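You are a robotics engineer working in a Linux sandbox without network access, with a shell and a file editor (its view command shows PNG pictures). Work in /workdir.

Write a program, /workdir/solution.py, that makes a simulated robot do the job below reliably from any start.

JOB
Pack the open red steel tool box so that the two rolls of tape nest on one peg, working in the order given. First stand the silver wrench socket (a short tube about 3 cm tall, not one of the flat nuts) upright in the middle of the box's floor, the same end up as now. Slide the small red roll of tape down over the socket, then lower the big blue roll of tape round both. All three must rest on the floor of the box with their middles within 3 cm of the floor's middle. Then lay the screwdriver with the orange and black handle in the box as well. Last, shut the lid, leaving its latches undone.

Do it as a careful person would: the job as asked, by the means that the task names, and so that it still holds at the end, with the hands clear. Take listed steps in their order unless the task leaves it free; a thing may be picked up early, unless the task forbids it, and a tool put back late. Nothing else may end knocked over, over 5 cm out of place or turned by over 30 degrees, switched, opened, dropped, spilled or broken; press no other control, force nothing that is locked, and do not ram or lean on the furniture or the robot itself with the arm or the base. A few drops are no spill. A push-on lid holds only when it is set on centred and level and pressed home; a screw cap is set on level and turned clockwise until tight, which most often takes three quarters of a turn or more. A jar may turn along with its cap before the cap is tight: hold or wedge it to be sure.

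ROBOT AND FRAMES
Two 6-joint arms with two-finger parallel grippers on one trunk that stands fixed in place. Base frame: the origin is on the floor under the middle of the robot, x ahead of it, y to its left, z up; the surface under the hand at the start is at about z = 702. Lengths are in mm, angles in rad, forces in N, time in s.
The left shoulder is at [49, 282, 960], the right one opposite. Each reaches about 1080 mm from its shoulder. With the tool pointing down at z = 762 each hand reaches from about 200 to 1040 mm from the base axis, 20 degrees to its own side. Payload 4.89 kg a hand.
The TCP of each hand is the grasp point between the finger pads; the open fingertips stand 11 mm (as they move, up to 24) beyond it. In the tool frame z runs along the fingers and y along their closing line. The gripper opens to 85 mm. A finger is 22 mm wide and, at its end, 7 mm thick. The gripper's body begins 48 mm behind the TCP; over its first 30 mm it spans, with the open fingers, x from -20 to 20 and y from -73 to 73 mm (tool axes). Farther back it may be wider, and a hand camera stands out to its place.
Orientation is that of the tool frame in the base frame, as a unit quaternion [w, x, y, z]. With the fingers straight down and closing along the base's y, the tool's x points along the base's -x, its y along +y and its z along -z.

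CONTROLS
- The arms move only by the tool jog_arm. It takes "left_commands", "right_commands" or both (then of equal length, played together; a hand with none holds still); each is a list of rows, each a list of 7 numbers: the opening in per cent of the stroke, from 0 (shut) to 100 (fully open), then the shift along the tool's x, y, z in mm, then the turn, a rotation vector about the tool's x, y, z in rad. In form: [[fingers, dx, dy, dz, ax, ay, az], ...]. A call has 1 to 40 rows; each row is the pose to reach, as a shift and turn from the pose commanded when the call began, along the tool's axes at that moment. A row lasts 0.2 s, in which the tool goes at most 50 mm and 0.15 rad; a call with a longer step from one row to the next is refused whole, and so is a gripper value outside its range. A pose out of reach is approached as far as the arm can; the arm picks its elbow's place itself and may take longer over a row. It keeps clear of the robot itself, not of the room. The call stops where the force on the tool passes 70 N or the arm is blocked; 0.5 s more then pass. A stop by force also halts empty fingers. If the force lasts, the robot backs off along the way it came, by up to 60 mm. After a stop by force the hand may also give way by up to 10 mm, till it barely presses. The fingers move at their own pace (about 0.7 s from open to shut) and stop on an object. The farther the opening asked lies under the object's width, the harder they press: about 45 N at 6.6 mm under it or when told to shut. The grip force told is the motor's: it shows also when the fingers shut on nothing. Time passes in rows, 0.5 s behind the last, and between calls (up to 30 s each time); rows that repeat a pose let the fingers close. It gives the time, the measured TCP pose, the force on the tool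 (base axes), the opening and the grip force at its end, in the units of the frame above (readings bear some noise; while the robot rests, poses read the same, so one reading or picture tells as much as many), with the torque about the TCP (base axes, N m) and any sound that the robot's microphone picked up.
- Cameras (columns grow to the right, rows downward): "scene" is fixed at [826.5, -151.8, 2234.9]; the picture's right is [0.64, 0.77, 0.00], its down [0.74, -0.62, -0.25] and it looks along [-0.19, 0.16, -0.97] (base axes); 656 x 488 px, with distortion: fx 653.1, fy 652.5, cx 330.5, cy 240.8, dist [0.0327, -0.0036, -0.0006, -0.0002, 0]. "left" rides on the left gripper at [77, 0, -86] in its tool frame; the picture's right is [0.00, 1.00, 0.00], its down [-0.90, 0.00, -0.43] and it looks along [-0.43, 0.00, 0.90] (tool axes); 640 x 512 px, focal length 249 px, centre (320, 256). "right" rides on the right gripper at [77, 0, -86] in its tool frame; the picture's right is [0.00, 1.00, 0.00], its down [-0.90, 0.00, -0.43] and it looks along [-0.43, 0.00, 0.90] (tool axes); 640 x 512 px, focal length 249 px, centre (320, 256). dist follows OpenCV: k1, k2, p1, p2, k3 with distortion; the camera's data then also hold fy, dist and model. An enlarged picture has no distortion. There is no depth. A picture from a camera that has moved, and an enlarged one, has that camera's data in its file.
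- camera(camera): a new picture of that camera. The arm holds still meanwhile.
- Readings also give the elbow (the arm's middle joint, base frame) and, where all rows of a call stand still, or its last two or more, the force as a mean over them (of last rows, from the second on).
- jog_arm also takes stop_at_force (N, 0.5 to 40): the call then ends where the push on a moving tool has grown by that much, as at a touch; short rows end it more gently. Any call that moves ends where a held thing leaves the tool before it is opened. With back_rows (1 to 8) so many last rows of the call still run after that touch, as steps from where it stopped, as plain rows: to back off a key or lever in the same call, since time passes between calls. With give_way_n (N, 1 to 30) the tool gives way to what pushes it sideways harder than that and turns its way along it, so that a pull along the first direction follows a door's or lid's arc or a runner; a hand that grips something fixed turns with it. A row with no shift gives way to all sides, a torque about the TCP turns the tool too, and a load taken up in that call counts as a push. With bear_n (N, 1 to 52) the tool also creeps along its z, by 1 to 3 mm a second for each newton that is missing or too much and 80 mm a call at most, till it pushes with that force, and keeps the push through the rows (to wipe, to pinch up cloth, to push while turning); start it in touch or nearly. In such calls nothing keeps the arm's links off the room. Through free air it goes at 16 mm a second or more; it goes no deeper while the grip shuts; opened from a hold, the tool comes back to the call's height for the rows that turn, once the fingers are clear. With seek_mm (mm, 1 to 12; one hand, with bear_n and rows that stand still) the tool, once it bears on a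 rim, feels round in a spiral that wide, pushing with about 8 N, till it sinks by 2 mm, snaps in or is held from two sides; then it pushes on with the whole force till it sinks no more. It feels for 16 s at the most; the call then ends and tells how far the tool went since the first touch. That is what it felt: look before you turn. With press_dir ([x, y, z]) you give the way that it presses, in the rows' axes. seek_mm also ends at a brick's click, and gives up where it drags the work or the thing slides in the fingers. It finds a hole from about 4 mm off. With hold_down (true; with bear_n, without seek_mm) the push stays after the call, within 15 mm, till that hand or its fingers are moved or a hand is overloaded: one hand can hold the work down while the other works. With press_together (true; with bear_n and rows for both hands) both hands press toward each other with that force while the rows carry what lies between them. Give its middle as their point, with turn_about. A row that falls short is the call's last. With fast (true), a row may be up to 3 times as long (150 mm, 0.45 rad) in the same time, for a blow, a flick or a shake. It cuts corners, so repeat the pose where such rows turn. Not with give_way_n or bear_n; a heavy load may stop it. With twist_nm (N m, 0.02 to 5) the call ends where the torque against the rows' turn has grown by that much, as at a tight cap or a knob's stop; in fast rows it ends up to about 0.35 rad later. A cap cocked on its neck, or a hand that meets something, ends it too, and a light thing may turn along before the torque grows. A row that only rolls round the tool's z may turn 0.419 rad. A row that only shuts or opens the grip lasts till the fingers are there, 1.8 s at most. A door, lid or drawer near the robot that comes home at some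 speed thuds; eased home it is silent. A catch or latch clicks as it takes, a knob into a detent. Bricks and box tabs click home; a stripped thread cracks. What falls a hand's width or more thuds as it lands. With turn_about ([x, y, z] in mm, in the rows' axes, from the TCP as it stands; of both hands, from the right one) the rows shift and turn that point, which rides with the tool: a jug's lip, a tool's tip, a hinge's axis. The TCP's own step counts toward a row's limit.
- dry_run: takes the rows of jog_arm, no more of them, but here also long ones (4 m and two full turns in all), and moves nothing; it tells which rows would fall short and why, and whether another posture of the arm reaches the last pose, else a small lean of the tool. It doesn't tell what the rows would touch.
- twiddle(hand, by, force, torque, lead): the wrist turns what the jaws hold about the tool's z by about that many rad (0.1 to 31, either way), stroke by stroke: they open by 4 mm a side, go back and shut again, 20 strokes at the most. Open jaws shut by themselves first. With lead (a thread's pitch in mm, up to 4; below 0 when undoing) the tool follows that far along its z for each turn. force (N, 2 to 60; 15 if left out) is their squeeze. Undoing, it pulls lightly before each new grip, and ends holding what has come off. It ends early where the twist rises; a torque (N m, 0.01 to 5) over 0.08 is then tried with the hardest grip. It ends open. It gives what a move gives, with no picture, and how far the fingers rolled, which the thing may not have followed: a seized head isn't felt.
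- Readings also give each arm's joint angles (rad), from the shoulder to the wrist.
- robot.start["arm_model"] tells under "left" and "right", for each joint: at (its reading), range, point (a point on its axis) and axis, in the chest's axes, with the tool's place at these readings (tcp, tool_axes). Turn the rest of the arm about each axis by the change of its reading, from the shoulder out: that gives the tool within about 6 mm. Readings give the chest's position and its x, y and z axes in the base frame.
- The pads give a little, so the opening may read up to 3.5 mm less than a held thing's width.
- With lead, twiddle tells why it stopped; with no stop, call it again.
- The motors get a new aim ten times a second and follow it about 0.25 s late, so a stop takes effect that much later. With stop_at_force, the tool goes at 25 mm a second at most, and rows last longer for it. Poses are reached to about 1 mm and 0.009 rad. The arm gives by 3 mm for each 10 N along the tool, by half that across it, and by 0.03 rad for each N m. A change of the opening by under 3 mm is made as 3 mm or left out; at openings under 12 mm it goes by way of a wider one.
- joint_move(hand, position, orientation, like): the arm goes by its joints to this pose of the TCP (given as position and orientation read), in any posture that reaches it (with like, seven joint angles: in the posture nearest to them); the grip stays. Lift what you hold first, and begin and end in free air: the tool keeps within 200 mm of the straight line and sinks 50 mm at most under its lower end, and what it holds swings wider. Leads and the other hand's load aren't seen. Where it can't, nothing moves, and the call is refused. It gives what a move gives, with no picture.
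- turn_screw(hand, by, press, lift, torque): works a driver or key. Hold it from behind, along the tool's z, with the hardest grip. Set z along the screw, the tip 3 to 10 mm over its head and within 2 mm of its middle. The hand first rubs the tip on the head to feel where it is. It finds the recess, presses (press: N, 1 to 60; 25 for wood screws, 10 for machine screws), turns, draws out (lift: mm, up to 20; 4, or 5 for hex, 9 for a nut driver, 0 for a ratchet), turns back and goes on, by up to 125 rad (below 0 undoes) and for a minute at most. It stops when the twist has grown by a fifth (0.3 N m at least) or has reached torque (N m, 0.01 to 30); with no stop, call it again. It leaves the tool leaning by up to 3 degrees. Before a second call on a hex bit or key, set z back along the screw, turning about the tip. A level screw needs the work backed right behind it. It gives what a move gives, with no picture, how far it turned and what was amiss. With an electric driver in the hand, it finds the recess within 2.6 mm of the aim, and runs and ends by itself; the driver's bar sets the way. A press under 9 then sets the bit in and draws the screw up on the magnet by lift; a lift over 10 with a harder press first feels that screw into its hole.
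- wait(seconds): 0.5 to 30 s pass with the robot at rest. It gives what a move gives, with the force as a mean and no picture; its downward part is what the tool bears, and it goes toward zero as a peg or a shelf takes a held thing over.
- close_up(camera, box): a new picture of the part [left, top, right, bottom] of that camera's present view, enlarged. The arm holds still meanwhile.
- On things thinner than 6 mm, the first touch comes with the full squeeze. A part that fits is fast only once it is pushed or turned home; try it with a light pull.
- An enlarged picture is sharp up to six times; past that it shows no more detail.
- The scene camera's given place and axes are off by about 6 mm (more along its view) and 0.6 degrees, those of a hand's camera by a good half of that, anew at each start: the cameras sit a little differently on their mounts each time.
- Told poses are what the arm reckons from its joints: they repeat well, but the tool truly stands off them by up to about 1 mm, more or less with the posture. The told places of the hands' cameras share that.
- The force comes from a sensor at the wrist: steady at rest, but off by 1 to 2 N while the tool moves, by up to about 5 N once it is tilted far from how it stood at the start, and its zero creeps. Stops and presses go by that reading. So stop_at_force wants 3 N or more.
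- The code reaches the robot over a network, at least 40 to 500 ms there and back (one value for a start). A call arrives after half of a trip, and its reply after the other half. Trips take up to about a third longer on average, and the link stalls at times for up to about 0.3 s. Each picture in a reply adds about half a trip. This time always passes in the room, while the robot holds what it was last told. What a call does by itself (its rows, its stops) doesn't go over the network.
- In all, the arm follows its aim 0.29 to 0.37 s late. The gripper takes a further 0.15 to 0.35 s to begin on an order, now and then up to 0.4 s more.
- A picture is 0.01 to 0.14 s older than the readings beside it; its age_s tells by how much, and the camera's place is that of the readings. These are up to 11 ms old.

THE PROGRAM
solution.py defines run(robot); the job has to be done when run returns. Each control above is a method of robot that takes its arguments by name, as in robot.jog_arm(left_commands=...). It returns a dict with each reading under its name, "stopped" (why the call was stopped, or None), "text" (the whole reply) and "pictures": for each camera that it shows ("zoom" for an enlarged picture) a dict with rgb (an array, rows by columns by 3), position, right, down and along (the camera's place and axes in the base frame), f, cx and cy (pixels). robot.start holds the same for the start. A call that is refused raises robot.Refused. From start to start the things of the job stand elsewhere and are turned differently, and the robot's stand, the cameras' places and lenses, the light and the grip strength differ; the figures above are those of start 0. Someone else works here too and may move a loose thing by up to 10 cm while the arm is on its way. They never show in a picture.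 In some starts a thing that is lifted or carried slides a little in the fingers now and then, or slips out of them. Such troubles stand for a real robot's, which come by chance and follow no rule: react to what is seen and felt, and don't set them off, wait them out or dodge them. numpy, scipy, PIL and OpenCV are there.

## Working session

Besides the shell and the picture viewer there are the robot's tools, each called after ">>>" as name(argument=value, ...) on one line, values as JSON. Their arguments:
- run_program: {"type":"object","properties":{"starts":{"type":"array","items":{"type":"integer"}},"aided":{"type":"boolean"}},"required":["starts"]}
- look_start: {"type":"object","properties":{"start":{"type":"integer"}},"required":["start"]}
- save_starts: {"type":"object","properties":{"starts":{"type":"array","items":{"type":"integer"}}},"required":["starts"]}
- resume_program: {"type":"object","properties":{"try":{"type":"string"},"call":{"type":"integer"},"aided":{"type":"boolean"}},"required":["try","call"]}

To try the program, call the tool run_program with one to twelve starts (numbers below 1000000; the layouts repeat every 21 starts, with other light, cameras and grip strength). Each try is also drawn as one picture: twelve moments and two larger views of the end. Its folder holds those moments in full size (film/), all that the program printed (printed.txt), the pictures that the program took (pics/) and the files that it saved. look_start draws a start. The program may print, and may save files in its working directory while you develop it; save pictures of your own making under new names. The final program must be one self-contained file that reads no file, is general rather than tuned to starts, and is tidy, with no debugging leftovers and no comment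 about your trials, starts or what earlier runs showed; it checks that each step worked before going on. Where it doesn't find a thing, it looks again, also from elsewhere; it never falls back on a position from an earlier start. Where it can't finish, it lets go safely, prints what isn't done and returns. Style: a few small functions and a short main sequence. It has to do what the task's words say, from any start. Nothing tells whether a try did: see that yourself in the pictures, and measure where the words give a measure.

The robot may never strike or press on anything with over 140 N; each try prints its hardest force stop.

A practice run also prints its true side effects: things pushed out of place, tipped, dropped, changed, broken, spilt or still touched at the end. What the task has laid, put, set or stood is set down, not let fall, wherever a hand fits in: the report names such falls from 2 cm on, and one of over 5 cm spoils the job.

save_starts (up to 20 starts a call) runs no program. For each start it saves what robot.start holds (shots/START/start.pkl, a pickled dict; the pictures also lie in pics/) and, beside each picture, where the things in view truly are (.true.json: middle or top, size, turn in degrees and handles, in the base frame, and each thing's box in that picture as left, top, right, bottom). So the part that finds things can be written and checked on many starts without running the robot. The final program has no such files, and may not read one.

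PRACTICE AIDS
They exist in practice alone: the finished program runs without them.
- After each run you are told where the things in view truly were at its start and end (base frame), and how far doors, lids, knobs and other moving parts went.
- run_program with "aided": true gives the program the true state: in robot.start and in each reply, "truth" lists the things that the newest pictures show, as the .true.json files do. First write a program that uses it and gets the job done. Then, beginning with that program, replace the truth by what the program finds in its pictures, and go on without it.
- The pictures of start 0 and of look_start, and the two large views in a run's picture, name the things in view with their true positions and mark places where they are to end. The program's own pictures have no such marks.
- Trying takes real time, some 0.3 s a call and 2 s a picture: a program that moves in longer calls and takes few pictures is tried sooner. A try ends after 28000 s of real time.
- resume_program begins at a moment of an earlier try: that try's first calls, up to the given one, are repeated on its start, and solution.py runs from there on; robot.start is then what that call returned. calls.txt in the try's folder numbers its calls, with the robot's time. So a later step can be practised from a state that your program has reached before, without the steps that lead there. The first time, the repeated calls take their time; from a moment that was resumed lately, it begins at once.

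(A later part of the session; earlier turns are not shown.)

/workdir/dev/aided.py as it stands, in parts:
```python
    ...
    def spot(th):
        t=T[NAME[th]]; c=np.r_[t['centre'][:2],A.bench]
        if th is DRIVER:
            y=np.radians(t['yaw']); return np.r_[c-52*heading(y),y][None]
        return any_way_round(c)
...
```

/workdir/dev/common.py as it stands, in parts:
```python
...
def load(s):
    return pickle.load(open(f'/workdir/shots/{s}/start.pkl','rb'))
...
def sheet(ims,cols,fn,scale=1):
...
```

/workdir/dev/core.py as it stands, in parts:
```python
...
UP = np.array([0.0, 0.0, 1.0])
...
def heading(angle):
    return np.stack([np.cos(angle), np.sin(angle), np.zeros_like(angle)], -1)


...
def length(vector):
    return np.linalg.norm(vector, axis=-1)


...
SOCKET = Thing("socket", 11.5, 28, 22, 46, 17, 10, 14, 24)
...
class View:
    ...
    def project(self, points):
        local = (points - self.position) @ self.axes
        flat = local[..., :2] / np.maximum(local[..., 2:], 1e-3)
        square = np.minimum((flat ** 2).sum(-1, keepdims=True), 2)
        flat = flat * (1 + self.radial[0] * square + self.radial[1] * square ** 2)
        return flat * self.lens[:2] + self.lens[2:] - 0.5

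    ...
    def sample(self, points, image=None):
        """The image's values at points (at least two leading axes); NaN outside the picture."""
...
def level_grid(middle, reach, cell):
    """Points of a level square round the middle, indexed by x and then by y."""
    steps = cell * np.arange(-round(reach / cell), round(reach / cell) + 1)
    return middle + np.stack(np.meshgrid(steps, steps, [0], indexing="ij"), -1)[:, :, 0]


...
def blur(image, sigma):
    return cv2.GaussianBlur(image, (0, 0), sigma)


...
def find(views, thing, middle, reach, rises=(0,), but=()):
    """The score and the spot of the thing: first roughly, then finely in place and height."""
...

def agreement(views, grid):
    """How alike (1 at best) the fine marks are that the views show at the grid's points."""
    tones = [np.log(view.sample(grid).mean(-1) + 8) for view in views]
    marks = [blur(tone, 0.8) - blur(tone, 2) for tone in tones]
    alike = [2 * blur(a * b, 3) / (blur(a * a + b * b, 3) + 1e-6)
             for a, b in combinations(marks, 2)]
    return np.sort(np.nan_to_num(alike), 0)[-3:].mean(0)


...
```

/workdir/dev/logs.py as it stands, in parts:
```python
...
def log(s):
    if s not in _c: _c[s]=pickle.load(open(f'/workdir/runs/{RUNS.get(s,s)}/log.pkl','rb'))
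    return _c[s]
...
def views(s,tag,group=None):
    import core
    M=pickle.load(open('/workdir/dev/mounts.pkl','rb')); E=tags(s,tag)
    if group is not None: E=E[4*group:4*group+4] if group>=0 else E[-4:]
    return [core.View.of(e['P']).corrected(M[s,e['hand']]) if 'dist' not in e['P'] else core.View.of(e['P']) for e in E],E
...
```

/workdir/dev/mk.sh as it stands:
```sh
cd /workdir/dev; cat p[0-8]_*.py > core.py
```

```bash
cd /workdir/dev; cat common.py logs.py | head -80; cat > t_stance0.py <<'E'
import pickle,glob,numpy as np,cv2
import core
from core import *
S=[]
for d in sorted(glob.glob('../runs/012_start*')):
    L=pickle.load(open(d+'/log.pkl','rb'))
    for e in L:
        if e['tag']=='stance': e['run']=d[-2:]; S.append(e)
pickle.dump(S,open('stances.pkl','wb'))
rows=[]
for e in S:
    t=e['true']; print(e['run'],t['centre'],t['tilt'],t['yaw'],e['petals'].round(2),e['views'][0].rgb.shape,e['views'][0].lens)
for k,part in enumerate((S[:8],S[8:16],S[16:])):
    rows=[]
    for e in part:
        t=e['true']; c=np.array(t['centre'],float)
        ims=[]
        for v in e['views']:
            p=v.project(c); 
            M=np.float32([[1,0,110-p[0]],[0,1,110-p[1]]])
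            s=220/(v.lens[0]*50/length(c-v.position))
            M=np.float32([[s,0,110-s*p[0]],[0,s,110-s*p[1]]])
            ims.append(cv2.warpAffine(v.rgb,M,(220,220)))
        cv2.putText(ims[0],f"{e['run']} t{t['tilt']}",(3,15),0,.5,(255,255,0),1)
        rows.append(np.hstack(ims))
    if len(rows)%2: rows.append(rows[0]*0)
    cv2.imwrite(f'sc{k}.png',np.vstack([np.hstack(rows[i:i+2]) for i in range(0,len(rows),2)])[...,::-1])
E
python t_stance0.py
```

```text
import json,pickle,numpy as np,cv2,glob,os
def load(s):
    return pickle.load(open(f'/workdir/shots/{s}/start.pkl','rb'))
def truth(s):
    T={}
    for c in ['scene','left','right']:
        for t in json.load(open(f'/workdir/shots/{s}/pics/000_{c}.true.json'))['things']:
            T.setdefault(t['name'],t)
    return T
def sheet(ims,cols,fn,scale=1):
    h=max(i.shape[0] for i in ims); w=max(i.shape[1] for i in ims)
    rows=(len(ims)+cols-1)//cols
    S=np.zeros((rows*h,cols*w,3),np.uint8)
    for k,i in enumerate(ims):
        if i.ndim==2: i=np.dstack([i]*3)
        S[k//cols*h:k//cols*h+i.shape[0],k%cols*w:k%cols*w+i.shape[1]]=i
    if scale!=1: S=cv2.resize(S,None,fx=scale,fy=scale,interpolation=cv2.INTER_AREA if scale<1 else cv2.INTER_CUBIC)
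    cv2.imwrite(fn,S[...,::-1])
from base import *
def ortho(P,c,z,size,res,ex=(0,-1,0),ey=(-1,0,0)):
    w,h=int(size[0]/res),int(size[1]/res)
    u,v=np.meshgrid((np.arange(w)-w/2)*res,(np.arange(h)-h/2)*res)
    X=np.array([c[0],c[1],z])+u[...,None]*np.array(ex)+v[...,None]*np.array(ey)
    m=proj(P,X).astype(np.float32)
    return cv2.remap(P['rgb'],m[...,0],m[...,1],cv2.INTER_CUBIC)
def grid(im,res,step=20):
    im=im.copy(); h,w=im.shape[:2]
    for k in range(-30,31):
        x=int(w/2+k*step/res); y=int(h/2+k*step/res)
        cv2.line(im,(x,0),(x,12),(255,255,0)); cv2.line(im,(0,y),(12,y),(255,255,0))
        if k%2==0: cv2.putText(im,str(k*step),(x-10,25),0,.4,(255,255,0)); cv2.putText(im,str(k*step),(14,y+4),0,.4,(255,255,0))
    return im
import pickle,glob,numpy as np
RUNS={0:'009_start0',**{s:f'010_start{s}' for s in (2,5,6,8,10,13,14,16)}}
_c={}
def log(s):
    if s not in _c: _c[s]=pickle.load(open(f'/workdir/runs/{RUNS.get(s,s)}/log.pkl','rb'))
    return _c[s]
def tags(s,tag,hand=None): return [e for e in log(s) if e['tag']==tag and hand in (None,e['hand'])]
def views(s,tag,group=None):
    import core
    M=pickle.load(open('/workdir/dev/mounts.pkl','rb')); E=tags(s,tag)
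    if group is not None: E=E[4*group:4*group+4] if group>=0 else E[-4:]
    return [core.View.of(e['P']).corrected(M[s,e['hand']]) if 'dist' not in e['P'] else core.View.of(e['P']) for e in E],E
def u8(a): return np.uint8(np.clip(np.nan_to_num(a),0,255))[::-1,::-1].copy()
def tc(e,name): return np.r_[e['truth'][name]['centre'][:2],702.]
22 [388.0, -216.0, 716.0] 0 9.0 [0. 0. 1.] (512, 640, 3) [2091.  2091.   328.4  898.1]
22 [383.0, -128.0, 712.0] 90 16.0 [ 0.26 -0.97  0.  ] (512, 640, 3) [2091.  2091.   336.8  881.3]
22 [382.0, -97.0, 716.0] 180 45.0 [ 0. -0. -1.] (512, 640, 3) [2091.  2091.   332.6  889.7]
22 [412.0, -127.0, 712.0] 90 46.0 [ 0.71 -0.71  0.  ] (512, 640, 3) [2057.3 2057.3  328.3  883.6]
22 [790.0, 199.0, 715.0] 90 53.0 [ 0.81 -0.59  0.  ] (512, 640, 3) [2091.  2091.   328.4  889.7]
22 [790.0, 199.0, 715.0] 90 53.0 [ 0.81 -0.59  0.  ] (512, 640, 3) [2091.  2091.   336.8  898.1]
24 [491.0, -108.0, 716.0] 0 -109.0 [0. 0. 1.] (512, 640, 3) [2057.3 2057.3  332.4  883.6]
24 [489.0, -203.0, 712.0] 90 -119.0 [ 0.87 -0.5   0.  ] (512, 640, 3) [2057.3 2057.3  336.5  883.6]
24 [478.0, -74.0, 712.0] 90 -154.0 [ 0. -0. -1.] (512, 640, 3) [2091.  2091.   332.6  889.7]
24 [418.0, -139.0, 712.0] 90 -121.0 [-0.71  0.71 -0.  ] (512, 640, 3) [2057.3 2057.3  324.1  883.6]
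24 [790.0, 170.0, 715.0] 90 -91.0 [-1. -0. -0.] (512, 640, 3) [2091.  2091.   324.2  889.7]
24 [790.0, 170.0, 715.0] 90 -91.0 [-1. -0. -0.] (512, 640, 3) [2091.  2091.   324.2  889.7]
26 [430.0, 9.0, 716.0] 0 -143.0 [0. 0. 1.] (512, 640, 3) [2091.  2091.   332.6  889.7]
26 [395.0, -85.0, 712.0] 90 -137.0 [-0.71  0.71  0.  ] (512, 640, 3) [2057.3 2057.3  328.3  875.4]
26 [364.0, -54.0, 716.0] 0 165.0 [-0. -0.  1.] (512, 640, 3) [2057.3 2057.3  332.4  883.6]
26 [394.0, -115.0, 712.0] 90 -136.0 [-0.71  0.71  0.  ] (512, 640, 3) [2091.  2091.   320.   898.1]
26 [789.0, 124.0, 715.0] 90 -90.0 [-1.  0.  0.] (512, 640, 3) [2057.3 2057.3  324.1  875.4]
26 [789.0, 124.0, 715.0] 90 -90.0 [-1.  0.  0.] (512, 640, 3) [2091.  2091.   328.4  881.3]
30 [383.0, -89.0, 716.0] 0 -48.0 [0. 0. 1.] (512, 640, 3) [2057.3 2057.3  328.3  883.6]
30 [418.0, -115.0, 712.0] 90 50.0 [-0.71  0.71  0.  ] (512, 640, 3) [2091.  2091.   336.8  889.7]
30 [415.0, -112.0, 712.0] 90 48.0 [ 0.  0. -1.] (512, 640, 3) [2091.  2091.   328.4  889.7]
30 [415.0, -112.0, 712.0] 90 45.0 [-0.71  0.71 -0.  ] (512, 640, 3) [2057.3 2057.3  344.8  883.6]
30 [792.0, 207.0, 715.0] 90 90.0 [-1. -0. -0.] (512, 640, 3) [2091.  2091.   324.2  889.7]
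30 [792.0, 207.0, 715.0] 90 90.0 [-1. -0. -0.] (512, 640, 3) [2091.  2091.   332.6  889.7]
```

View /workdir/dev/sc0.png

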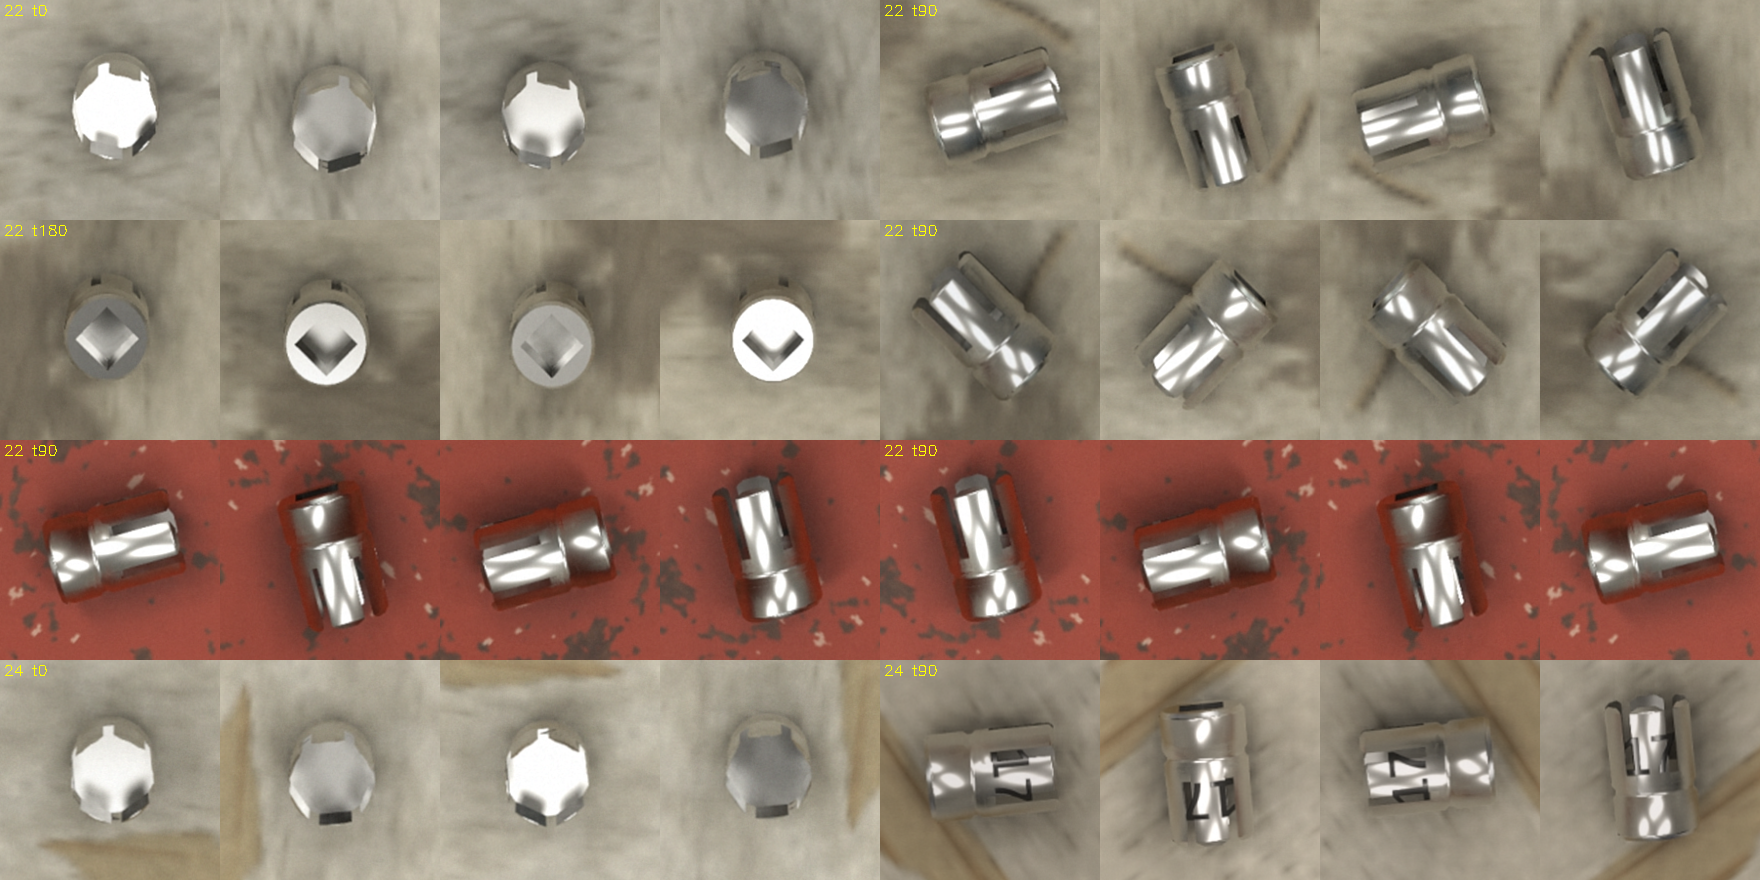

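View /workdir/dev/sc1.png

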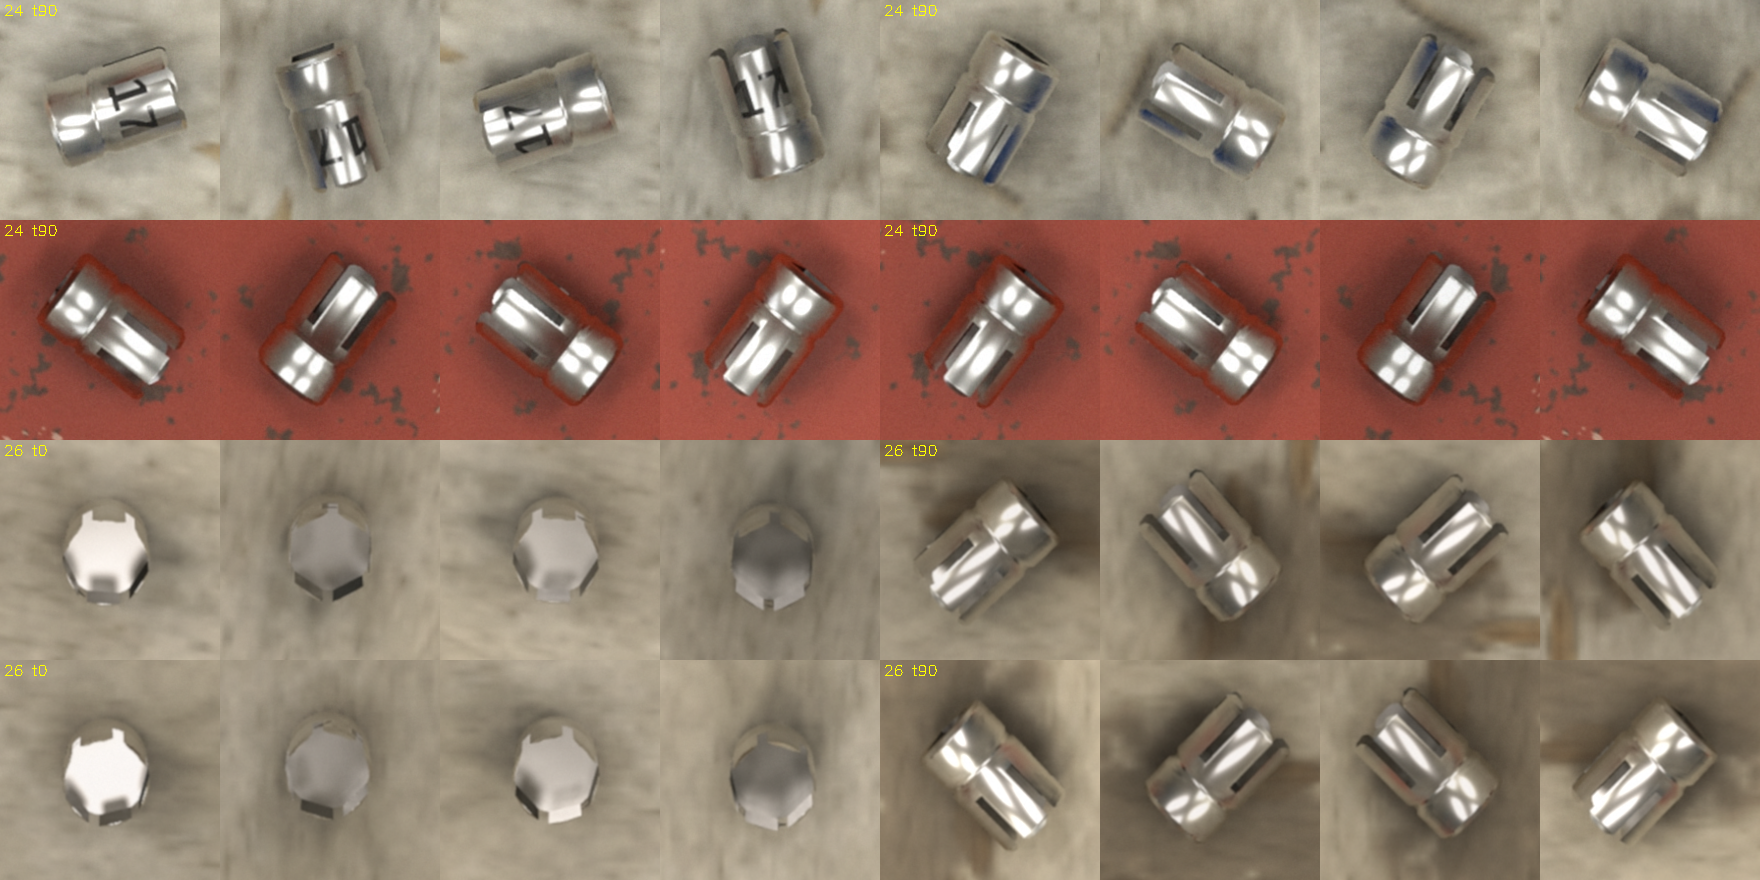

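```bash
cd /workdir/dev; cat > t_stance1.py <<'E'
import pickle,glob,numpy as np,cv2
import core
from core import *
from common import sheet
S=pickle.load(open('stances.pkl','rb'))
ims=[]
for e in S[:]:
    t=e['true']; sp=e['found']; fl=705 if t['centre'][0]>700 else 702
    row=[]
    for h in (14,19,28):
        g=level_grid(np.r_[sp[:2],fl+h],22,0.25)
        tones=[np.log(v.sample(g).mean(-1)+20) for v in e['views']]
        E=np.mean([np.hypot(*np.gradient(blur(a,1.2))) for a in tones],0)
        row.append(np.uint8(np.clip(E*2500,0,255)))
    im=np.dstack([np.hstack(row)]*3).copy(); cv2.putText(im,f"{e['run']} t{t['tilt']}",(3,15),0,.5,(255,255,0),1); ims.append(im)
sheet(ims,3,'a.png')
E
python t_stance1.py
```

```text
(no output)
```

View /workdir/dev/a.png

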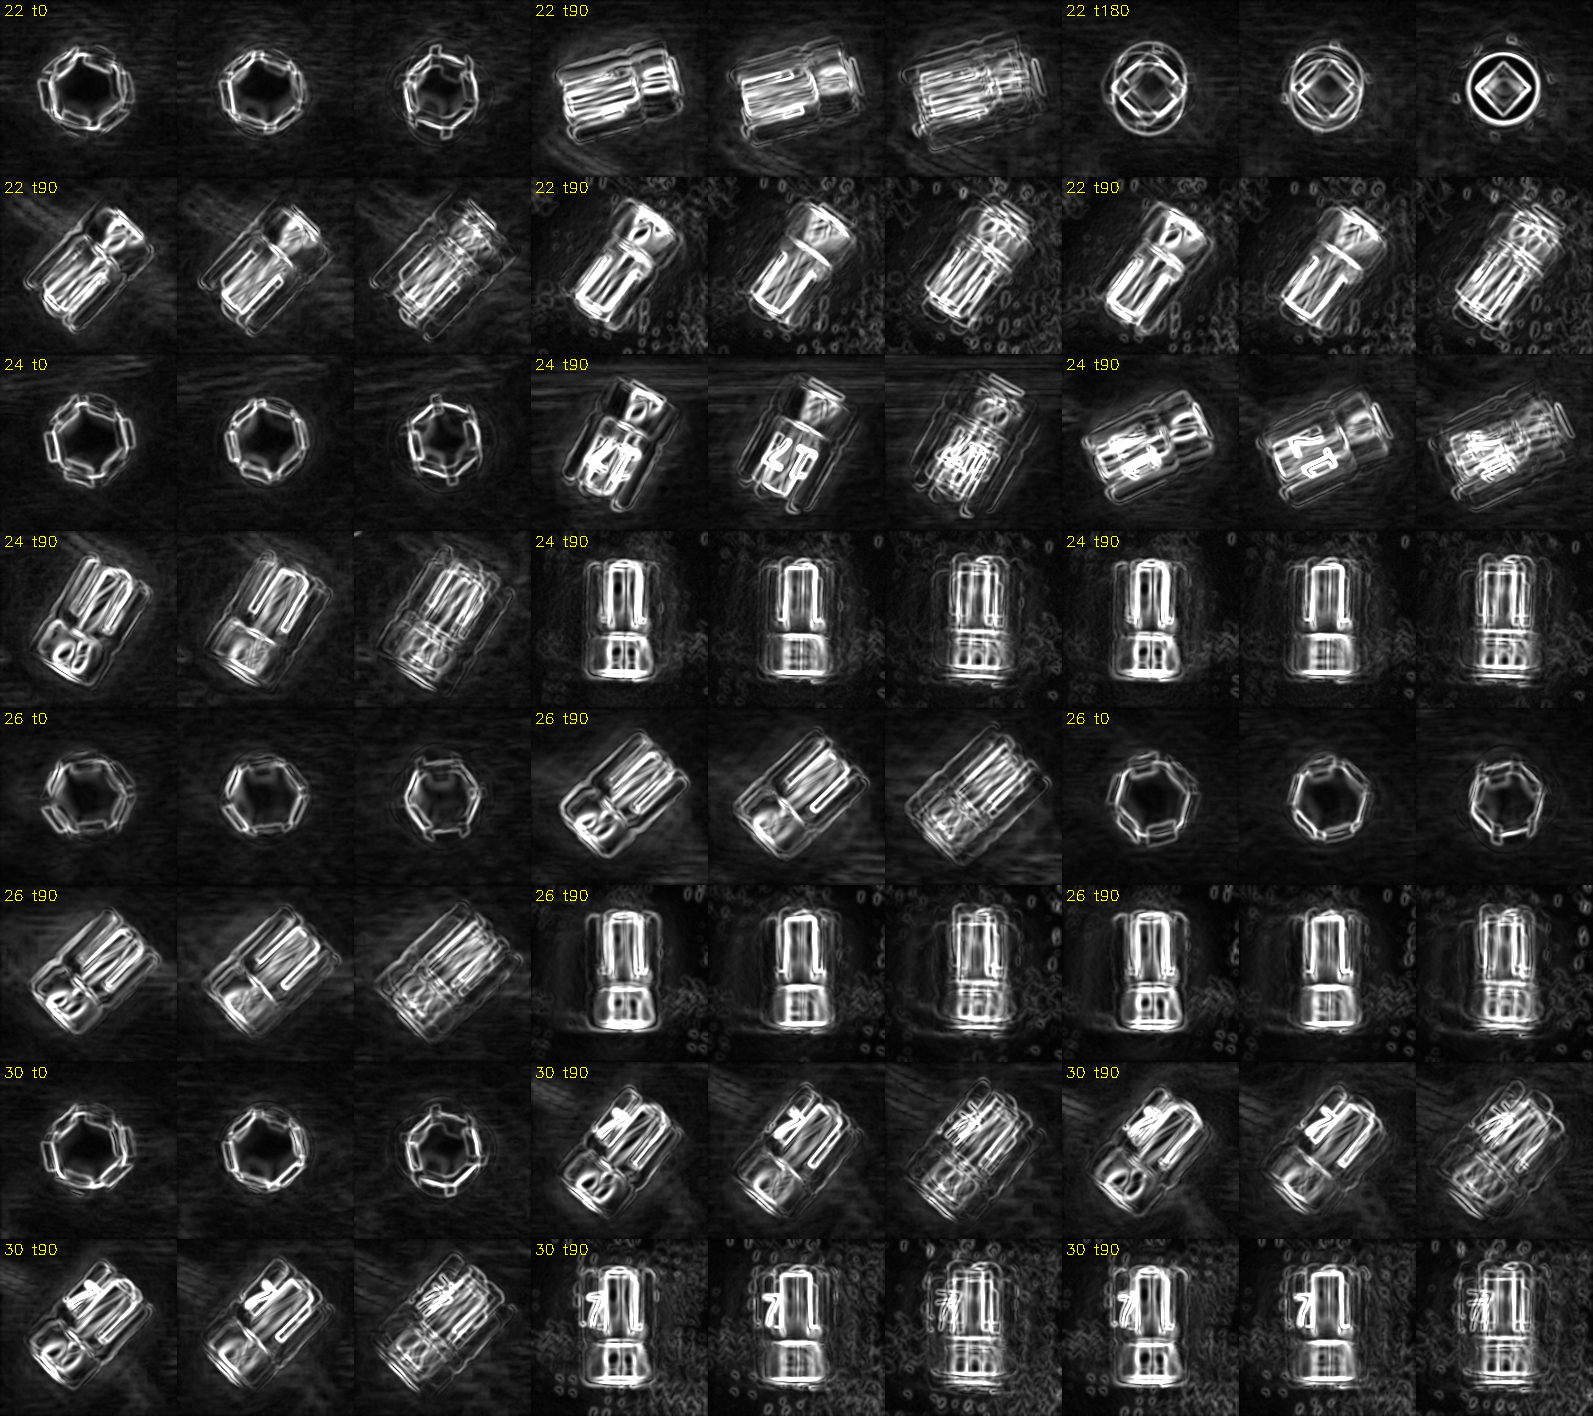

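```bash
cd /workdir/dev; cat > t_stance2.py <<'E'
import pickle,glob,numpy as np,cv2
import core
from core import *
import logs
S=pickle.load(open('stances.pkl','rb'))
CELL=0.5
def slopes(views,middle):
    grid=level_grid(middle,22,CELL)
    return np.array([np.gradient(blur(np.log(np.nan_to_num(v.sample(grid).mean(-1))+20),0.8)) for v in views])
def mean_over(im,mask):
    return cv2.filter2D(np.float32(im),-1,np.float32(mask/mask.sum()))[36:-36,36:-36]
def stance(views,spot):
    x,y,_=np.moveaxis(level_grid(0,16,CELL),-1,0); r=np.hypot(x,y)
    ring=lambda a,b:(r>a)&(r<b)
    G=slopes(views,spot[:3]+19*UP); E=np.hypot(G[:,0],G[:,1]).mean(0)
    rim=np.min([mean_over(E,ring(7,10.5)&(np.sign(x)==a)&(np.sign(y)==b)) for a in(-1,1) for b in (-1,1)],0)
    up=(rim/mean_over(E,r<5.5))
    G2=slopes(views,spot[:3]+28*UP); E2=np.hypot(G2[:,0],G2[:,1]).mean(0)
    rim2=np.min([mean_over(E2,ring(8.7,9.9)&(np.sign(x)==a)&(np.sign(y)==b)) for a in(-1,1) for b in (-1,1)],0)
    inv=rim2/np.maximum(mean_over(E2,ring(7,8)),mean_over(E2,ring(11,15)))
    sc=[]
    for yaw in np.radians(np.arange(0,360,4)):
        c,s=np.cos(yaw),np.sin(yaw); u,v=x*c+y*s,-x*s+y*c
        D=(abs(G[:,0]*c+G[:,1]*s)-abs(-G[:,0]*s+G[:,1]*c)).mean(0)
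        t=[mean_over(D,(abs(u+3.2)<0.8)&(abs(v)<6)),mean_over(D,(abs(u+13.5)<1.2)&(abs(v)<6)),-mean_over(D,(u>0)&(u<13)&(abs(v)<11))*3]
        sc.append(np.sum(t,0).max()/E[22:-22,22:-22].mean())
    sc=np.array(sc); k=sc.argmax()
    return up.max(),inv.max(),sc[k],np.roll(sc,-k)[15:-15].max(),k*4
if __name__=='__main__':
  for key in ('views','wide'):
    print(key)
    for e in S:
        t=e['true']; sp=e['found'].copy(); sp[2]=705 if t['centre'][0]>700 else 702
        r=stance(e[key],sp); err=(r[4]-(t['yaw']+90)+90)%180-90
        pe=np.degrees(np.arctan2(e['petals'][1],e['petals'][0]))
        print(e['run'],t['tilt'],'up %.2f inv %.2f lie %.2f second %.2f yaw %d'%r, 'err %.0f'%err if t['tilt']==90 else '', 'dir %.0f'%((r[4]-pe+180)%360-180) if t['tilt']==90 else '')
E
python t_stance2.py
```

```text
views
22 0 up 4.92 inv 1.31 lie 1.54 second 1.44 yaw 48  
22 90 up 0.59 inv 0.68 lie 3.05 second 0.90 yaw 284 err -2 dir -1
22 180 up 1.17 inv 1.95 lie 1.71 second 1.66 yaw 316  
22 90 up 0.62 inv 0.70 lie 3.07 second 1.25 yaw 312 err -4 dir -3
22 90 up 0.33 inv 0.46 lie 3.92 second 1.35 yaw 320 err -3 dir -4
22 90 up 0.35 inv 0.52 lie 3.87 second 1.34 yaw 320 err -3 dir -4
24 0 up 4.42 inv 1.17 lie 1.37 second 1.36 yaw 340  
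24 90 up 0.41 inv 0.50 lie 2.68 second 1.40 yaw 328 err -3 dir -2
24 90 up 0.52 inv 0.62 lie 2.38 second 1.22 yaw 296 err 0 dir 26
24 90 up 0.56 inv 0.58 lie 3.54 second 0.79 yaw 148 err -1 dir 13
24 90 up 0.65 inv 0.83 lie 4.77 second 1.60 yaw 180 err 1 dir 0
24 90 up 0.65 inv 0.82 lie 4.61 second 1.67 yaw 180 err 1 dir 0
26 0 up 2.90 inv 0.87 lie 1.42 second 1.40 yaw 68  
26 90 up 0.67 inv 0.78 lie 3.77 second 0.89 yaw 132 err -1 dir -3
26 0 up 4.08 inv 0.94 lie 1.64 second 1.39 yaw 68  
26 90 up 0.87 inv 0.89 lie 3.80 second 0.68 yaw 132 err -2 dir -3
26 90 up 0.62 inv 0.82 lie 4.39 second 1.70 yaw 180 err 0 dir 0
26 90 up 0.64 inv 0.79 lie 4.29 second 1.69 yaw 184 err 4 dir 4
30 0 up 4.71 inv 1.31 lie 1.68 second 1.51 yaw 220  
30 90 up 0.62 inv 0.62 lie 3.13 second 1.23 yaw 140 err 0 dir 5
30 90 up 0.66 inv 0.66 lie 3.26 second 1.33 yaw 136 err -2 dir 121
30 90 up 0.62 inv 0.63 lie 3.26 second 0.90 yaw 132 err -3 dir -3
30 90 up 0.82 inv 0.93 lie 4.26 second 1.49 yaw 180 err 0 dir 0
30 90 up 0.84 inv 0.92 lie 4.25 second 1.51 yaw 180 err 0 dir 0
wide
22 0 up 10.94 inv 1.05 lie 2.14 second 2.03 yaw 220  
22 90 up 0.58 inv 0.71 lie 2.96 second 0.77 yaw 288 err 2 dir 3
22 180 up 1.32 inv 2.91 lie 1.66 second 1.61 yaw 248  
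22 90 up 0.51 inv 0.56 lie 2.91 second 1.06 yaw 312 err -4 dir -3
22 90 up 0.37 inv 0.47 lie 3.73 second 1.28 yaw 320 err -3 dir -4
22 90 up 0.39 inv 0.47 lie 3.67 second 1.25 yaw 320 err -3 dir -4
24 0 up 11.39 inv 1.00 lie 2.02 second 1.97 yaw 40  
24 90 up 0.37 inv 0.47 lie 2.97 second 1.26 yaw 328 err -3 dir -2
24 90 up 0.59 inv 0.68 lie 2.31 second 1.34 yaw 296 err 0 dir 26
24 90 up 0.50 inv 0.54 lie 3.19 second 1.24 yaw 148 err -1 dir 13
24 90 up 0.72 inv 0.82 lie 4.15 second 1.70 yaw 176 err -3 dir -4
24 90 up 0.71 inv 0.81 lie 4.06 second 1.62 yaw 176 err -3 dir -4
26 0 up 4.26 inv 0.97 lie 1.75 second 1.74 yaw 68  
26 90 up 0.60 inv 0.73 lie 3.39 second 0.94 yaw 132 err -1 dir -3
26 0 up 8.20 inv 0.91 lie 2.18 second 1.89 yaw 16  
26 90 up 0.75 inv 0.85 lie 3.37 second 0.99 yaw 132 err -2 dir -3
26 90 up 0.70 inv 0.78 lie 3.78 second 1.68 yaw 184 err 4 dir 4
26 90 up 0.71 inv 0.79 lie 3.77 second 1.58 yaw 184 err 4 dir 4
30 0 up 9.71 inv 1.08 lie 2.07 second 1.77 yaw 220  
30 90 up 0.56 inv 0.52 lie 3.03 second 1.46 yaw 140 err 0 dir 5
30 90 up 0.57 inv 0.55 lie 3.09 second 1.45 yaw 140 err 2 dir 125
30 90 up 0.57 inv 0.51 lie 3.10 second 1.27 yaw 132 err -3 dir -3
30 90 up 0.76 inv 0.89 lie 3.99 second 1.59 yaw 180 err 0 dir 0
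30 90 up 0.74 inv 0.89 lie 4.21 second 1.61 yaw 180 err 0 dir 0
```

```bash
cd /workdir/dev; cat > t_stance3.py <<'E'
import pickle,glob,numpy as np,cv2,collections
import core,logs
from core import *
from t_stance2 import stance
print(collections.Counter(e['tag'] for e in logs.log(14)))
print(collections.Counter(e['tag'] for e in logs.log(2)))
print(logs.log(2)[20].keys(), list(logs.log(2)[20]['truth'].keys()))
for d in ('011_start1','011_start3'):
    L=pickle.load(open(f'../runs/{d}/log.pkl','rb'))
    for e in L:
        if e['tag']=='find' and e['args'][1].name=='socket':
            print(d,e['time'],np.round(e['result'][0],2),e['result'][1].round(),np.round(stance(e['args'][0],e['result'][1]),2))
E
python t_stance3.py; cat ../runs/011_start3/out.txt | head -70
```

```text
Counter({'calib': 10, 'look socket': 8, 'scene': 6, 'box': 4, 'check socket': 4, 'look red tape': 4, 'check red tape': 4, 'look blue tape': 4, 'check blue tape': 4, 'look screwdriver': 4, 'check screwdriver': 4, 'shut': 4, 'hover socket': 2, 'pre socket': 2, 'gripped socket': 2, 'trouble': 2, 'lid': 2, 'lifted socket': 1, 'held socket': 1, 'placed socket': 1, 'hover red tape': 1, 'pre red tape': 1, 'gripped red tape': 1, 'lifted red tape': 1, 'held red tape': 1, 'placed red tape': 1, 'hover blue tape': 1, 'pre blue tape': 1, 'gripped blue tape': 1, 'lifted blue tape': 1, 'held blue tape': 1, 'placed blue tape': 1, 'hover screwdriver': 1, 'pre screwdriver': 1, 'gripped screwdriver': 1, 'lifted screwdriver': 1, 'held screwdriver': 1, 'placed screwdriver': 1})
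Counter({'calib': 10, 'scene': 5, 'box': 4, 'look socket': 4, 'check socket': 4, 'look red tape': 4, 'check red tape': 4, 'look blue tape': 4, 'check blue tape': 4, 'look screwdriver': 4, 'check screwdriver': 4, 'shut': 4, 'lid': 2, 'hover socket': 1, 'pre socket': 1, 'gripped socket': 1, 'lifted socket': 1, 'held socket': 1, 'placed socket': 1, 'hover red tape': 1, 'pre red tape': 1, 'gripped red tape': 1, 'lifted red tape': 1, 'held red tape': 1, 'placed red tape': 1, 'hover blue tape': 1, 'pre blue tape': 1, 'gripped blue tape': 1, 'lifted blue tape': 1, 'held blue tape': 1, 'placed blue tape': 1, 'hover screwdriver': 1, 'pre screwdriver': 1, 'gripped screwdriver': 1, 'lifted screwdriver': 1, 'held screwdriver': 1, 'placed screwdriver': 1})
dict_keys(['tag', 'hand', 'P', 'pose', 'gap', 'centre', 'truth']) ['socket', 'red tool box', 'insulating tape', 'masking tape', 'cross screwdriver', 'tool box lid', 'crimper anvil', 'left tool box latch', 'crimper jaws', 'rubber mallet', 'corner bead crimper', 'right tool box latch', 'spark plugs carton', 'blue brake pad box lid', 'fuel bottle cap', 'white hub carton right flap', 'rubber stamp']
011_start1 96.9 0.97 [ 387. -216.  705.    0.] [ 5.53  0.91  2.42  1.55 32.  ]
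011_start1 111.2 1.07 [ 388. -216.  702.    0.] [ 10.31   1.14   2.36   2.08 220.  ]
011_start1 170.0 1.01 [812. 190. 705.   0.] [11.01  1.42  2.07  1.91 72.  ]
011_start1 257.0 0.25 [813. 216. 705.   0.] [ 3.1   0.86  2.79  2.58 96.  ]
011_start1 346.1 0.27 [774. 185. 705.   0.] [  1.65   0.83   1.74   1.67 348.  ]
011_start1 414.6 0.29 [773. 184. 705.   0.] [  1.75   0.85   1.73   1.7  292.  ]
011_start1 476.7 0.3 [774. 184. 705.   0.] [  1.7    0.86   1.96   1.73 352.  ]
011_start1 556.6 0.27 [773. 183. 705.   0.] [  1.79   0.85   1.76   1.7  292.  ]
011_start3 96.6 1.07 [ 490. -108.  702.    0.] [ 12.16   1.2    1.83   1.79 224.  ]
011_start3 110.4 1.06 [ 489. -108.  702.    0.] [10.82  0.91  2.15  2.11 40.  ]
011_start3 143.2 0.09 [806. 228. 705.   0.] [  0.86   0.94   0.82   0.76 356.  ]
011_start3 158.4 1.03 [413. -58. 702.   0.] [20.64  1.28  2.17  1.73 48.  ]
011_start3 172.4 1.01 [414. -58. 702.   0.] [ 11.75   1.65   2.42   1.88 228.  ]
011_start3 230.2 1.02 [790. 189. 705.   0.] [10.99  1.39  1.96  1.91 72.  ]
011_start3 316.9 0.24 [786. 164. 705.   0.] [  2.18   0.69   2.99   2.58 252.  ]
011_start3 401.7 0.26 [788. 230. 705.   0.] [  3.41   1.05   1.85   1.75 352.  ]
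011_start3 472.6 0.27 [796. 228. 705.   0.] [  3.17   1.06   1.95   1.78 180.  ]
011_start3 551.0 0.27 [789. 230. 705.   0.] [3.38 1.04 1.88 1.81 0.  ]
    22 #11 look right [480.0 -80.0] (260,)
    28 #15 mount_error [2.7 -2.2 2.5 -0.34 -0.15 0.16]
    51 #25 look left [480.0 -80.0] (260,)
    58 #29 mount_error [0.7 -0.6 7.4 0.06 0.02 0.04]
    65 #31 find_box (73.73 Box([784.2 193.3 702.0] -0.7 99.8))
    82 #40 look left [784.2 193.3] (330,)
    82 #40 refit_box Box([788.6 189.6 702.0] -1.2 99.8)
    97 #49 look left [450.0 -80.0] (250,)
    97 #49 find 4v socket (1.07 [490.5 -108.5 702.0 0.00])
   110 #58 look left [490.5 -108.5] (190,)
   110 #58 find 4v socket (1.06 [489.0 -108.0 702.0 0.00])
   110 #58 plan_move Move(socket left grip [489.0 -108.0 732.8 -0.79 -0.00 0.00] rel [788.6 189.6 735.8 -0.26 -0.00 0.00])
   124 #62 still_there False
   !! take: Trouble('the socket has been moved') pose [489.5 -108.0 787.4 -0.79 0.00 0.00] gap 46.3 t=123.5
trying again: the socket has been moved
   143 #77 look left [788.6 189.6] (330, 100)
   143 #77 refit_box Box([788.9 189.2 702.0] -1.2 99.8)
   143 #77 find 4v socket (0.09 [806.4 228.2 705.0 0.00])
   143 #77 count_packed 0
   158 #86 look left [489.5 -108.0] (250,)
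   158 #86 find 4v socket (1.03 [413.0 -58.5 702.0 0.00])
   172 #95 look left [413.0 -58.5] (190,)
   172 #95 find 4v socket (1.01 [414.5 -58.5 702.0 0.00])
   172 #95 plan_move Move(socket left grip [414.5 -58.5 732.8 -0.79 -0.00 0.00] rel [788.9 189.2 735.8 -0.26 -0.00 0.00])
   186 #99 still_there True
   191 #101 take gap 20.8 force 28.7
   208 #106 feel short 6.8 at [789.0 189.2 735.6] F [-0.1, 0.2, 0.8]
   230 #122 look left [788.9 189.2] (330, 100)
   230 #122 refit_box Box([788.9 189.3 702.0] -1.4 99.8)
   230 #122 find 4v socket (1.02 [790.4 189.3 705.0 0.00])
   230 #122 count_packed 1
   235 #124 find 1v red tape (0.51 [512.5 -365.0 702.0 0.00])
   252 #133 look right [512.5 -365.0] (190,)
   252 #133 find 4v red tape (1.02 [515.5 -372.5 703.0 0.00])
   252 #133 plan_move Move(red tape left grip [514.7 -371.7 726.3 -0.79 -0.00 -0.10] rel [789.4 189.8 728.3 -0.52 -0.00 -0.10])
   270 #138 find 1v red tape (1.27 [514.5 -371.5 703.0 0.00])
   270 #138 still_there True
   276 #140 take gap 61.9 force 28.7
   287 #144 find 1v red tape (1.49 [789.1 190.0 753.8 0.00])
   295 #147 feel short 7.3 at [790.9 188.8 729.5] F [0.5, 0.2, 0.9]
   317 #163 look left [788.9 189.3] (330, 100)
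   317 #163 refit_box Box([788.8 189.5 702.0] -1.3 99.8)
   317 #163 find 4v socket (0.24 [785.8 164.0 705.0 0.00])
   317 #163 find 4v red tape (1.14 [790.3 189.0 705.0 0.00])
   317 #163 count_packed 2
   322 #165 find 1v blue tape (0.58 [342.5 -181.5 702.0 0.00])
   339 #174 look left [342.5 -181.5] (190,)
   339 #174 find 4v blue tape (1.49 [343.5 -186.5 702.0 0.00])
   339 #174 plan_move Move(blue tape left grip [388.9 -174.3 738.9 -1.31 -0.00 0.00] rel [802.4 234.4 741.9 -0.26 -0.00 0.00])
   352 #178 find 1v blue tape (1.44 [344.0 -187.0 702.0 0.00])
   352 #178 still_there True
   358 #180 take gap 19.2 force 28.9
   369 #184 find 1v blue tape (1.12 [790.3 190.7 754.3 0.00])
   379 #188 feel short 6.6 at [803.8 239.8 742.5] F [-0.4, 0.5, 0.0]
   402 #204 look left [788.8 189.5] (330, 100)
   402 #204 refit_box Box([788.5 189.5 702.0] -1.3 99.8)
   402 #204 find 4v socket (0.26 [788.5 229.5 705.0 0.00])
   402 #204 find 4v red tape (1.11 [790.0 189.0 705.0 0.00])
   402 #204 find 4v blue tape (1.63 [791.5 195.5 705.0 0.00])
   402 #204 count_packed 3
   407 #206 find 1v screwdriver (0.72 [529.0 4.0 702.0 2.78])
   426 #215 look left [529.0 4.0] (190,)
   426 #215 find 4v screwdriver (0.91 [531.5 -3.0 701.0 2.78])
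   426 #215 plan_move Move(screwdriver left grip [531.5 -3.0 728.1 5.92 0.00 0.00] rel [766.0 80.0 732.1 5.21 0.00 0.00])
   445 #219 find 1v screwdriver (0.82 [535.5 -4.5 701.0 2.78])
   445 #219 still_there True
   451 #221 take gap 33.3 force 29.0
   STOP stopped in row 5 (left hand): the held thing left the tool; the commanded pose is now the measured one
   !! follow: Trouble('a thing slipped out of the fingers') pose [531.2 -3.1 831.5 -0.36 0.00 0.00] gap 9.9 t=452.3
trying again: a thing slipped out of the fingers
```

```bash
cd /workdir/dev; cat >> p5_find.py <<'E'
E
python - <<'E'
s=open('p5_find.py').read()
new='''def socket_stance(views, spot):
    """How many quarter turns the socket is from upright, and the bearing of its open end.

    Upright it shows a ring of edges round a plain middle, upside down a thin circle round the
    drive's square, and lying its slots run along it, and its groove and its foot across.
    """
    x, y, _ = np.moveaxis(level_grid(0, 16, 0.5), -1, 0)

    def slopes(height):
        grid = level_grid(spot[:3] + height * UP, 21, 0.5)
        tones = [np.log(np.nan_to_num(view.sample(grid).mean(-1)) + 20) for view in views]
        return np.array([np.dstack(np.gradient(blur(tone, 1))) for tone in tones])

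    def mean(image, region):
        return cv2.filter2D(np.float32(image), -1, region / region.sum())[32:-32, 32:-32]

    def ring(slope, inner, outer):
        band = (np.hypot(x, y) >= inner) & (np.hypot(x, y) < outer)
        return np.array([mean(length(slope).mean(0), band & (a * x >= 0) & (b * y >= 0))
                         for a, b in product((-1, 1), repeat=2)])

    def lying(yaw):
        along, across = heading(yaw)[:2], heading(yaw + np.pi / 2)[:2]
        u, v = np.dstack([x, y]) @ along, abs(np.dstack([x, y]) @ across)
        crosswise = (abs(low @ along) - abs(low @ across)).mean(0)
        lines = ((abs(u + 3.2) < 0.8) | (abs(u + 13.5) < 1)) & (v < 6)
        return (2 * mean(crosswise, lines) - 3 * mean(crosswise, (abs(u - 6) < 7) & (v < 11))).max()

    low, top = slopes(19), slopes(SOCKET.height)
    upright = (ring(low, 7, 10.5).min(0) / ring(low, 0, 5.5).mean(0)).max()
    inverted = (ring(top, 8.7, 9.9).min(0) / np.maximum(ring(top, 7, 8), ring(top, 11, 15)).mean(0)).max()
    return upright, inverted, max(np.radians(np.arange(0, 360, 4)), key=lying)


def agreement('''
s=s.replace('def agreement(',new,1)
open('p5_find.py','w').write(s)
E
sh mk.sh; cat > t_stance4.py <<'E'
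import pickle,glob,numpy as np,cv2,collections
import core,logs
from core import *
def st(v,sp):
    r=socket_stance(v,sp); return '%.2f/%.2f'%r[:2]
for s in logs.RUNS:
    out=[]
    for tag in ('look socket','check socket','check red tape','check blue tape','check screwdriver'):
        V,E=logs.views(s,tag,-1); sp=np.r_[logs.tc(E[-1],'socket'),0]
        if tag!='look socket': sp[2]=705
        if 'tape' in tag or 'driver' in tag: sp[:2]=logs.tc(E[-1],'insulating tape')[:2]
        out.append(st(V,sp))
        if tag=='look socket':
            but=[sp]
            for k in range(4):
                sc,f=find(V,SOCKET,sp,200,(0,),but); but.append(f); out.append('(%.2f %s)'%(sc,st(V,f)))
    print(s,*out)
S=pickle.load(open('stances.pkl','rb'))
for e in S:
    t=e['true']; r=socket_stance(e['wide'],e['found']); print(e['run'],t['tilt'],'%.2f %.2f'%r[:2],round((np.degrees(r[2])-(t['yaw']+90)+90)%180-90),round(np.degrees(r[2])),end=' | ')
for d in ('011_start1','011_start3'):
    L=pickle.load(open(f'../runs/{d}/log.pkl','rb'))
    for e in L:
        if e['tag']=='find' and e['args'][1].name=='red tape' and len(e['args'][0])==4:
            print(d,e['time'],np.round(e['result'][0],2),e['result'][1].round(),st(e['args'][0],e['result'][1]))
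E
python t_stance4.py
```

```text
0 9.86/1.16 (0.29 1.13/0.82) (0.24 0.70/0.89) (0.22 0.77/0.83) (0.23 1.14/0.81) 8.55/1.36 12.28/2.32 11.55/2.08 13.11/2.04
2 7.45/0.97 (0.46 1.13/0.66) (0.38 0.62/0.80) (0.42 2.27/0.50) (0.36 0.39/0.69) 11.17/1.54 12.60/2.13 12.96/2.18 19.38/2.37
5 5.26/0.98 (0.49 0.32/0.55) (0.38 1.00/0.88) (0.34 0.47/0.63) (0.34 0.49/0.59) 11.56/1.28 15.03/1.76 9.13/2.31 19.00/1.74
6 7.77/1.35 (0.44 2.57/0.76) (0.43 1.58/0.50) (0.41 1.68/0.56) (0.35 3.07/1.01) 6.62/1.61 13.73/2.01 10.11/1.84 14.76/1.62
8 11.63/1.45 (0.46 1.11/0.77) (0.25 1.70/0.77) (0.25 2.58/0.99) (0.26 2.13/0.65) 5.36/1.37 15.09/1.80 8.49/2.14 14.25/2.05
10 1.49/0.96 (0.45 0.39/0.65) (0.43 0.55/0.86) (0.39 0.57/0.89) (0.37 1.30/1.07) 6.35/1.54 10.06/2.11 9.92/2.26 16.30/2.16
13 9.81/1.05 (0.45 0.64/0.47) (0.44 0.65/0.52) (0.37 1.08/0.84) (0.43 0.64/0.55) 8.13/1.46 12.13/2.27 12.57/2.29 18.36/2.35
14 1.37/1.77 (0.38 1.25/0.46) (0.37 1.81/0.70) (0.37 1.64/0.50) (0.31 2.37/0.65) 2.04/2.57 2.85/3.31 2.74/3.15 3.77/3.35
16 8.01/1.20 (0.47 1.03/0.88) (0.50 0.98/0.57) (0.44 1.23/0.95) (0.38 0.46/0.43) nan/nan 1.92/0.46 1.75/0.44 1.75/0.36
22 0 10.74 1.10 -59 220 | 22 90 0.59 0.73 2 288 | 22 180 1.41 2.37 -59 256 | 22 90 0.53 0.58 -4 312 | 22 90 0.40 0.52 -3 320 | 22 90 0.41 0.51 -3 320 | 24 0 11.48 1.06 -5 336 | 24 90 0.46 0.51 1 332 | 24 90 0.63 0.71 0 296 | 24 90 0.53 0.57 -1 148 | 24 90 0.72 0.80 1 180 | 24 90 0.71 0.79 1 180 | 26 0 4.12 0.91 53 0 | 26 90 0.61 0.75 -1 132 | 26 0 8.14 0.92 -59 16 | 26 90 0.77 0.83 -2 132 | 26 90 0.69 0.78 0 180 | 26 90 0.69 0.79 4 184 | 30 0 9.45 1.07 2 224 | 30 90 0.60 0.54 0 140 | 30 90 0.58 0.58 2 140 | 30 90 0.60 0.52 -3 132 | 30 90 0.74 0.89 0 180 | 30 90 0.74 0.88 0 180 | 011_start1 191.3 0.94 [ 391. -371.  703.    0.] 1.32/0.43
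011_start1 257.0 1.12 [812. 190. 706.   0.] 15.34/1.81
011_start1 346.1 1.1 [812. 189. 706.   0.] 15.92/1.77
011_start1 414.6 1.11 [812. 189. 706.   0.] 14.61/1.69
011_start1 476.7 1.09 [812. 189. 706.   0.] 16.10/1.69
011_start1 556.6 1.1 [812. 189. 706.   0.] 15.08/1.78
011_start3 251.5 1.02 [ 516. -372.  703.    0.] 1.46/0.34
011_start3 316.9 1.14 [790. 189. 705.   0.] 15.23/1.86
011_start3 401.7 1.11 [790. 189. 705.   0.] 16.06/1.94
011_start3 472.6 1.11 [790. 189. 705.   0.] 14.42/2.00
011_start3 551.0 1.11 [790. 189. 705.   0.] 15.52/1.88/workdir/dev/core.py:622: RuntimeWarning: invalid value encountered in divide
  upright = (ring(low, 7, 10.5).min(0) / ring(low, 0, 5.5).mean(0)).max()
/workdir/dev/core.py:623: RuntimeWarning: invalid value encountered in divide
  inverted = (ring(top, 8.7, 9.9).min(0) / np.maximum(ring(top, 7, 8), ring(top, 11, 15)).mean(0)).max()
```

```bash
cd /workdir/dev; cat > t_stance5.py <<'E'
import pickle,glob,numpy as np,cv2,collections
import core,logs
from core import *
from common import sheet
ims=[]
for s,tag in ((10,'look socket'),(16,'check socket'),(14,'check socket'),(14,'check blue tape')):
    V,E=logs.views(s,tag,-1); sp=np.r_[logs.tc(E[-1],'socket'),0]; print(s,sp,[e['truth']['socket']['centre'] for e in E],E[0]['centre'])
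    ims+=[logs.u8(v.sample(level_grid(sp[:3]+[0,0,19],40,0.3))) for v in V]
sheet(ims,8,'a.png',0.7)
E
python t_stance5.py
```

```text
10 [499.  64. 702.   0.] [[499.0, 64.0, 716.0], [499.0, 64.0, 716.0], [499.0, 64.0, 716.0], [499.0, 64.0, 716.0]] [499.  64. 702.]
16 [719.   2. 702.   0.] [[719.0, 2.0, 716.0], [719.0, 2.0, 716.0], [719.0, 2.0, 716.0], [719.0, 2.0, 716.0]] [671. 303. 702.]
14 [689. 190. 702.   0.] [[689.0, 190.0, 719.0], [689.0, 190.0, 719.0], [689.0, 190.0, 719.0], [689.0, 190.0, 719.0]] [689. 189. 702.]
14 [689. 190. 702.   0.] [[689.0, 190.0, 719.0], [689.0, 190.0, 719.0], [689.0, 190.0, 719.0], [689.0, 190.0, 719.0]] [689. 189. 702.]
```

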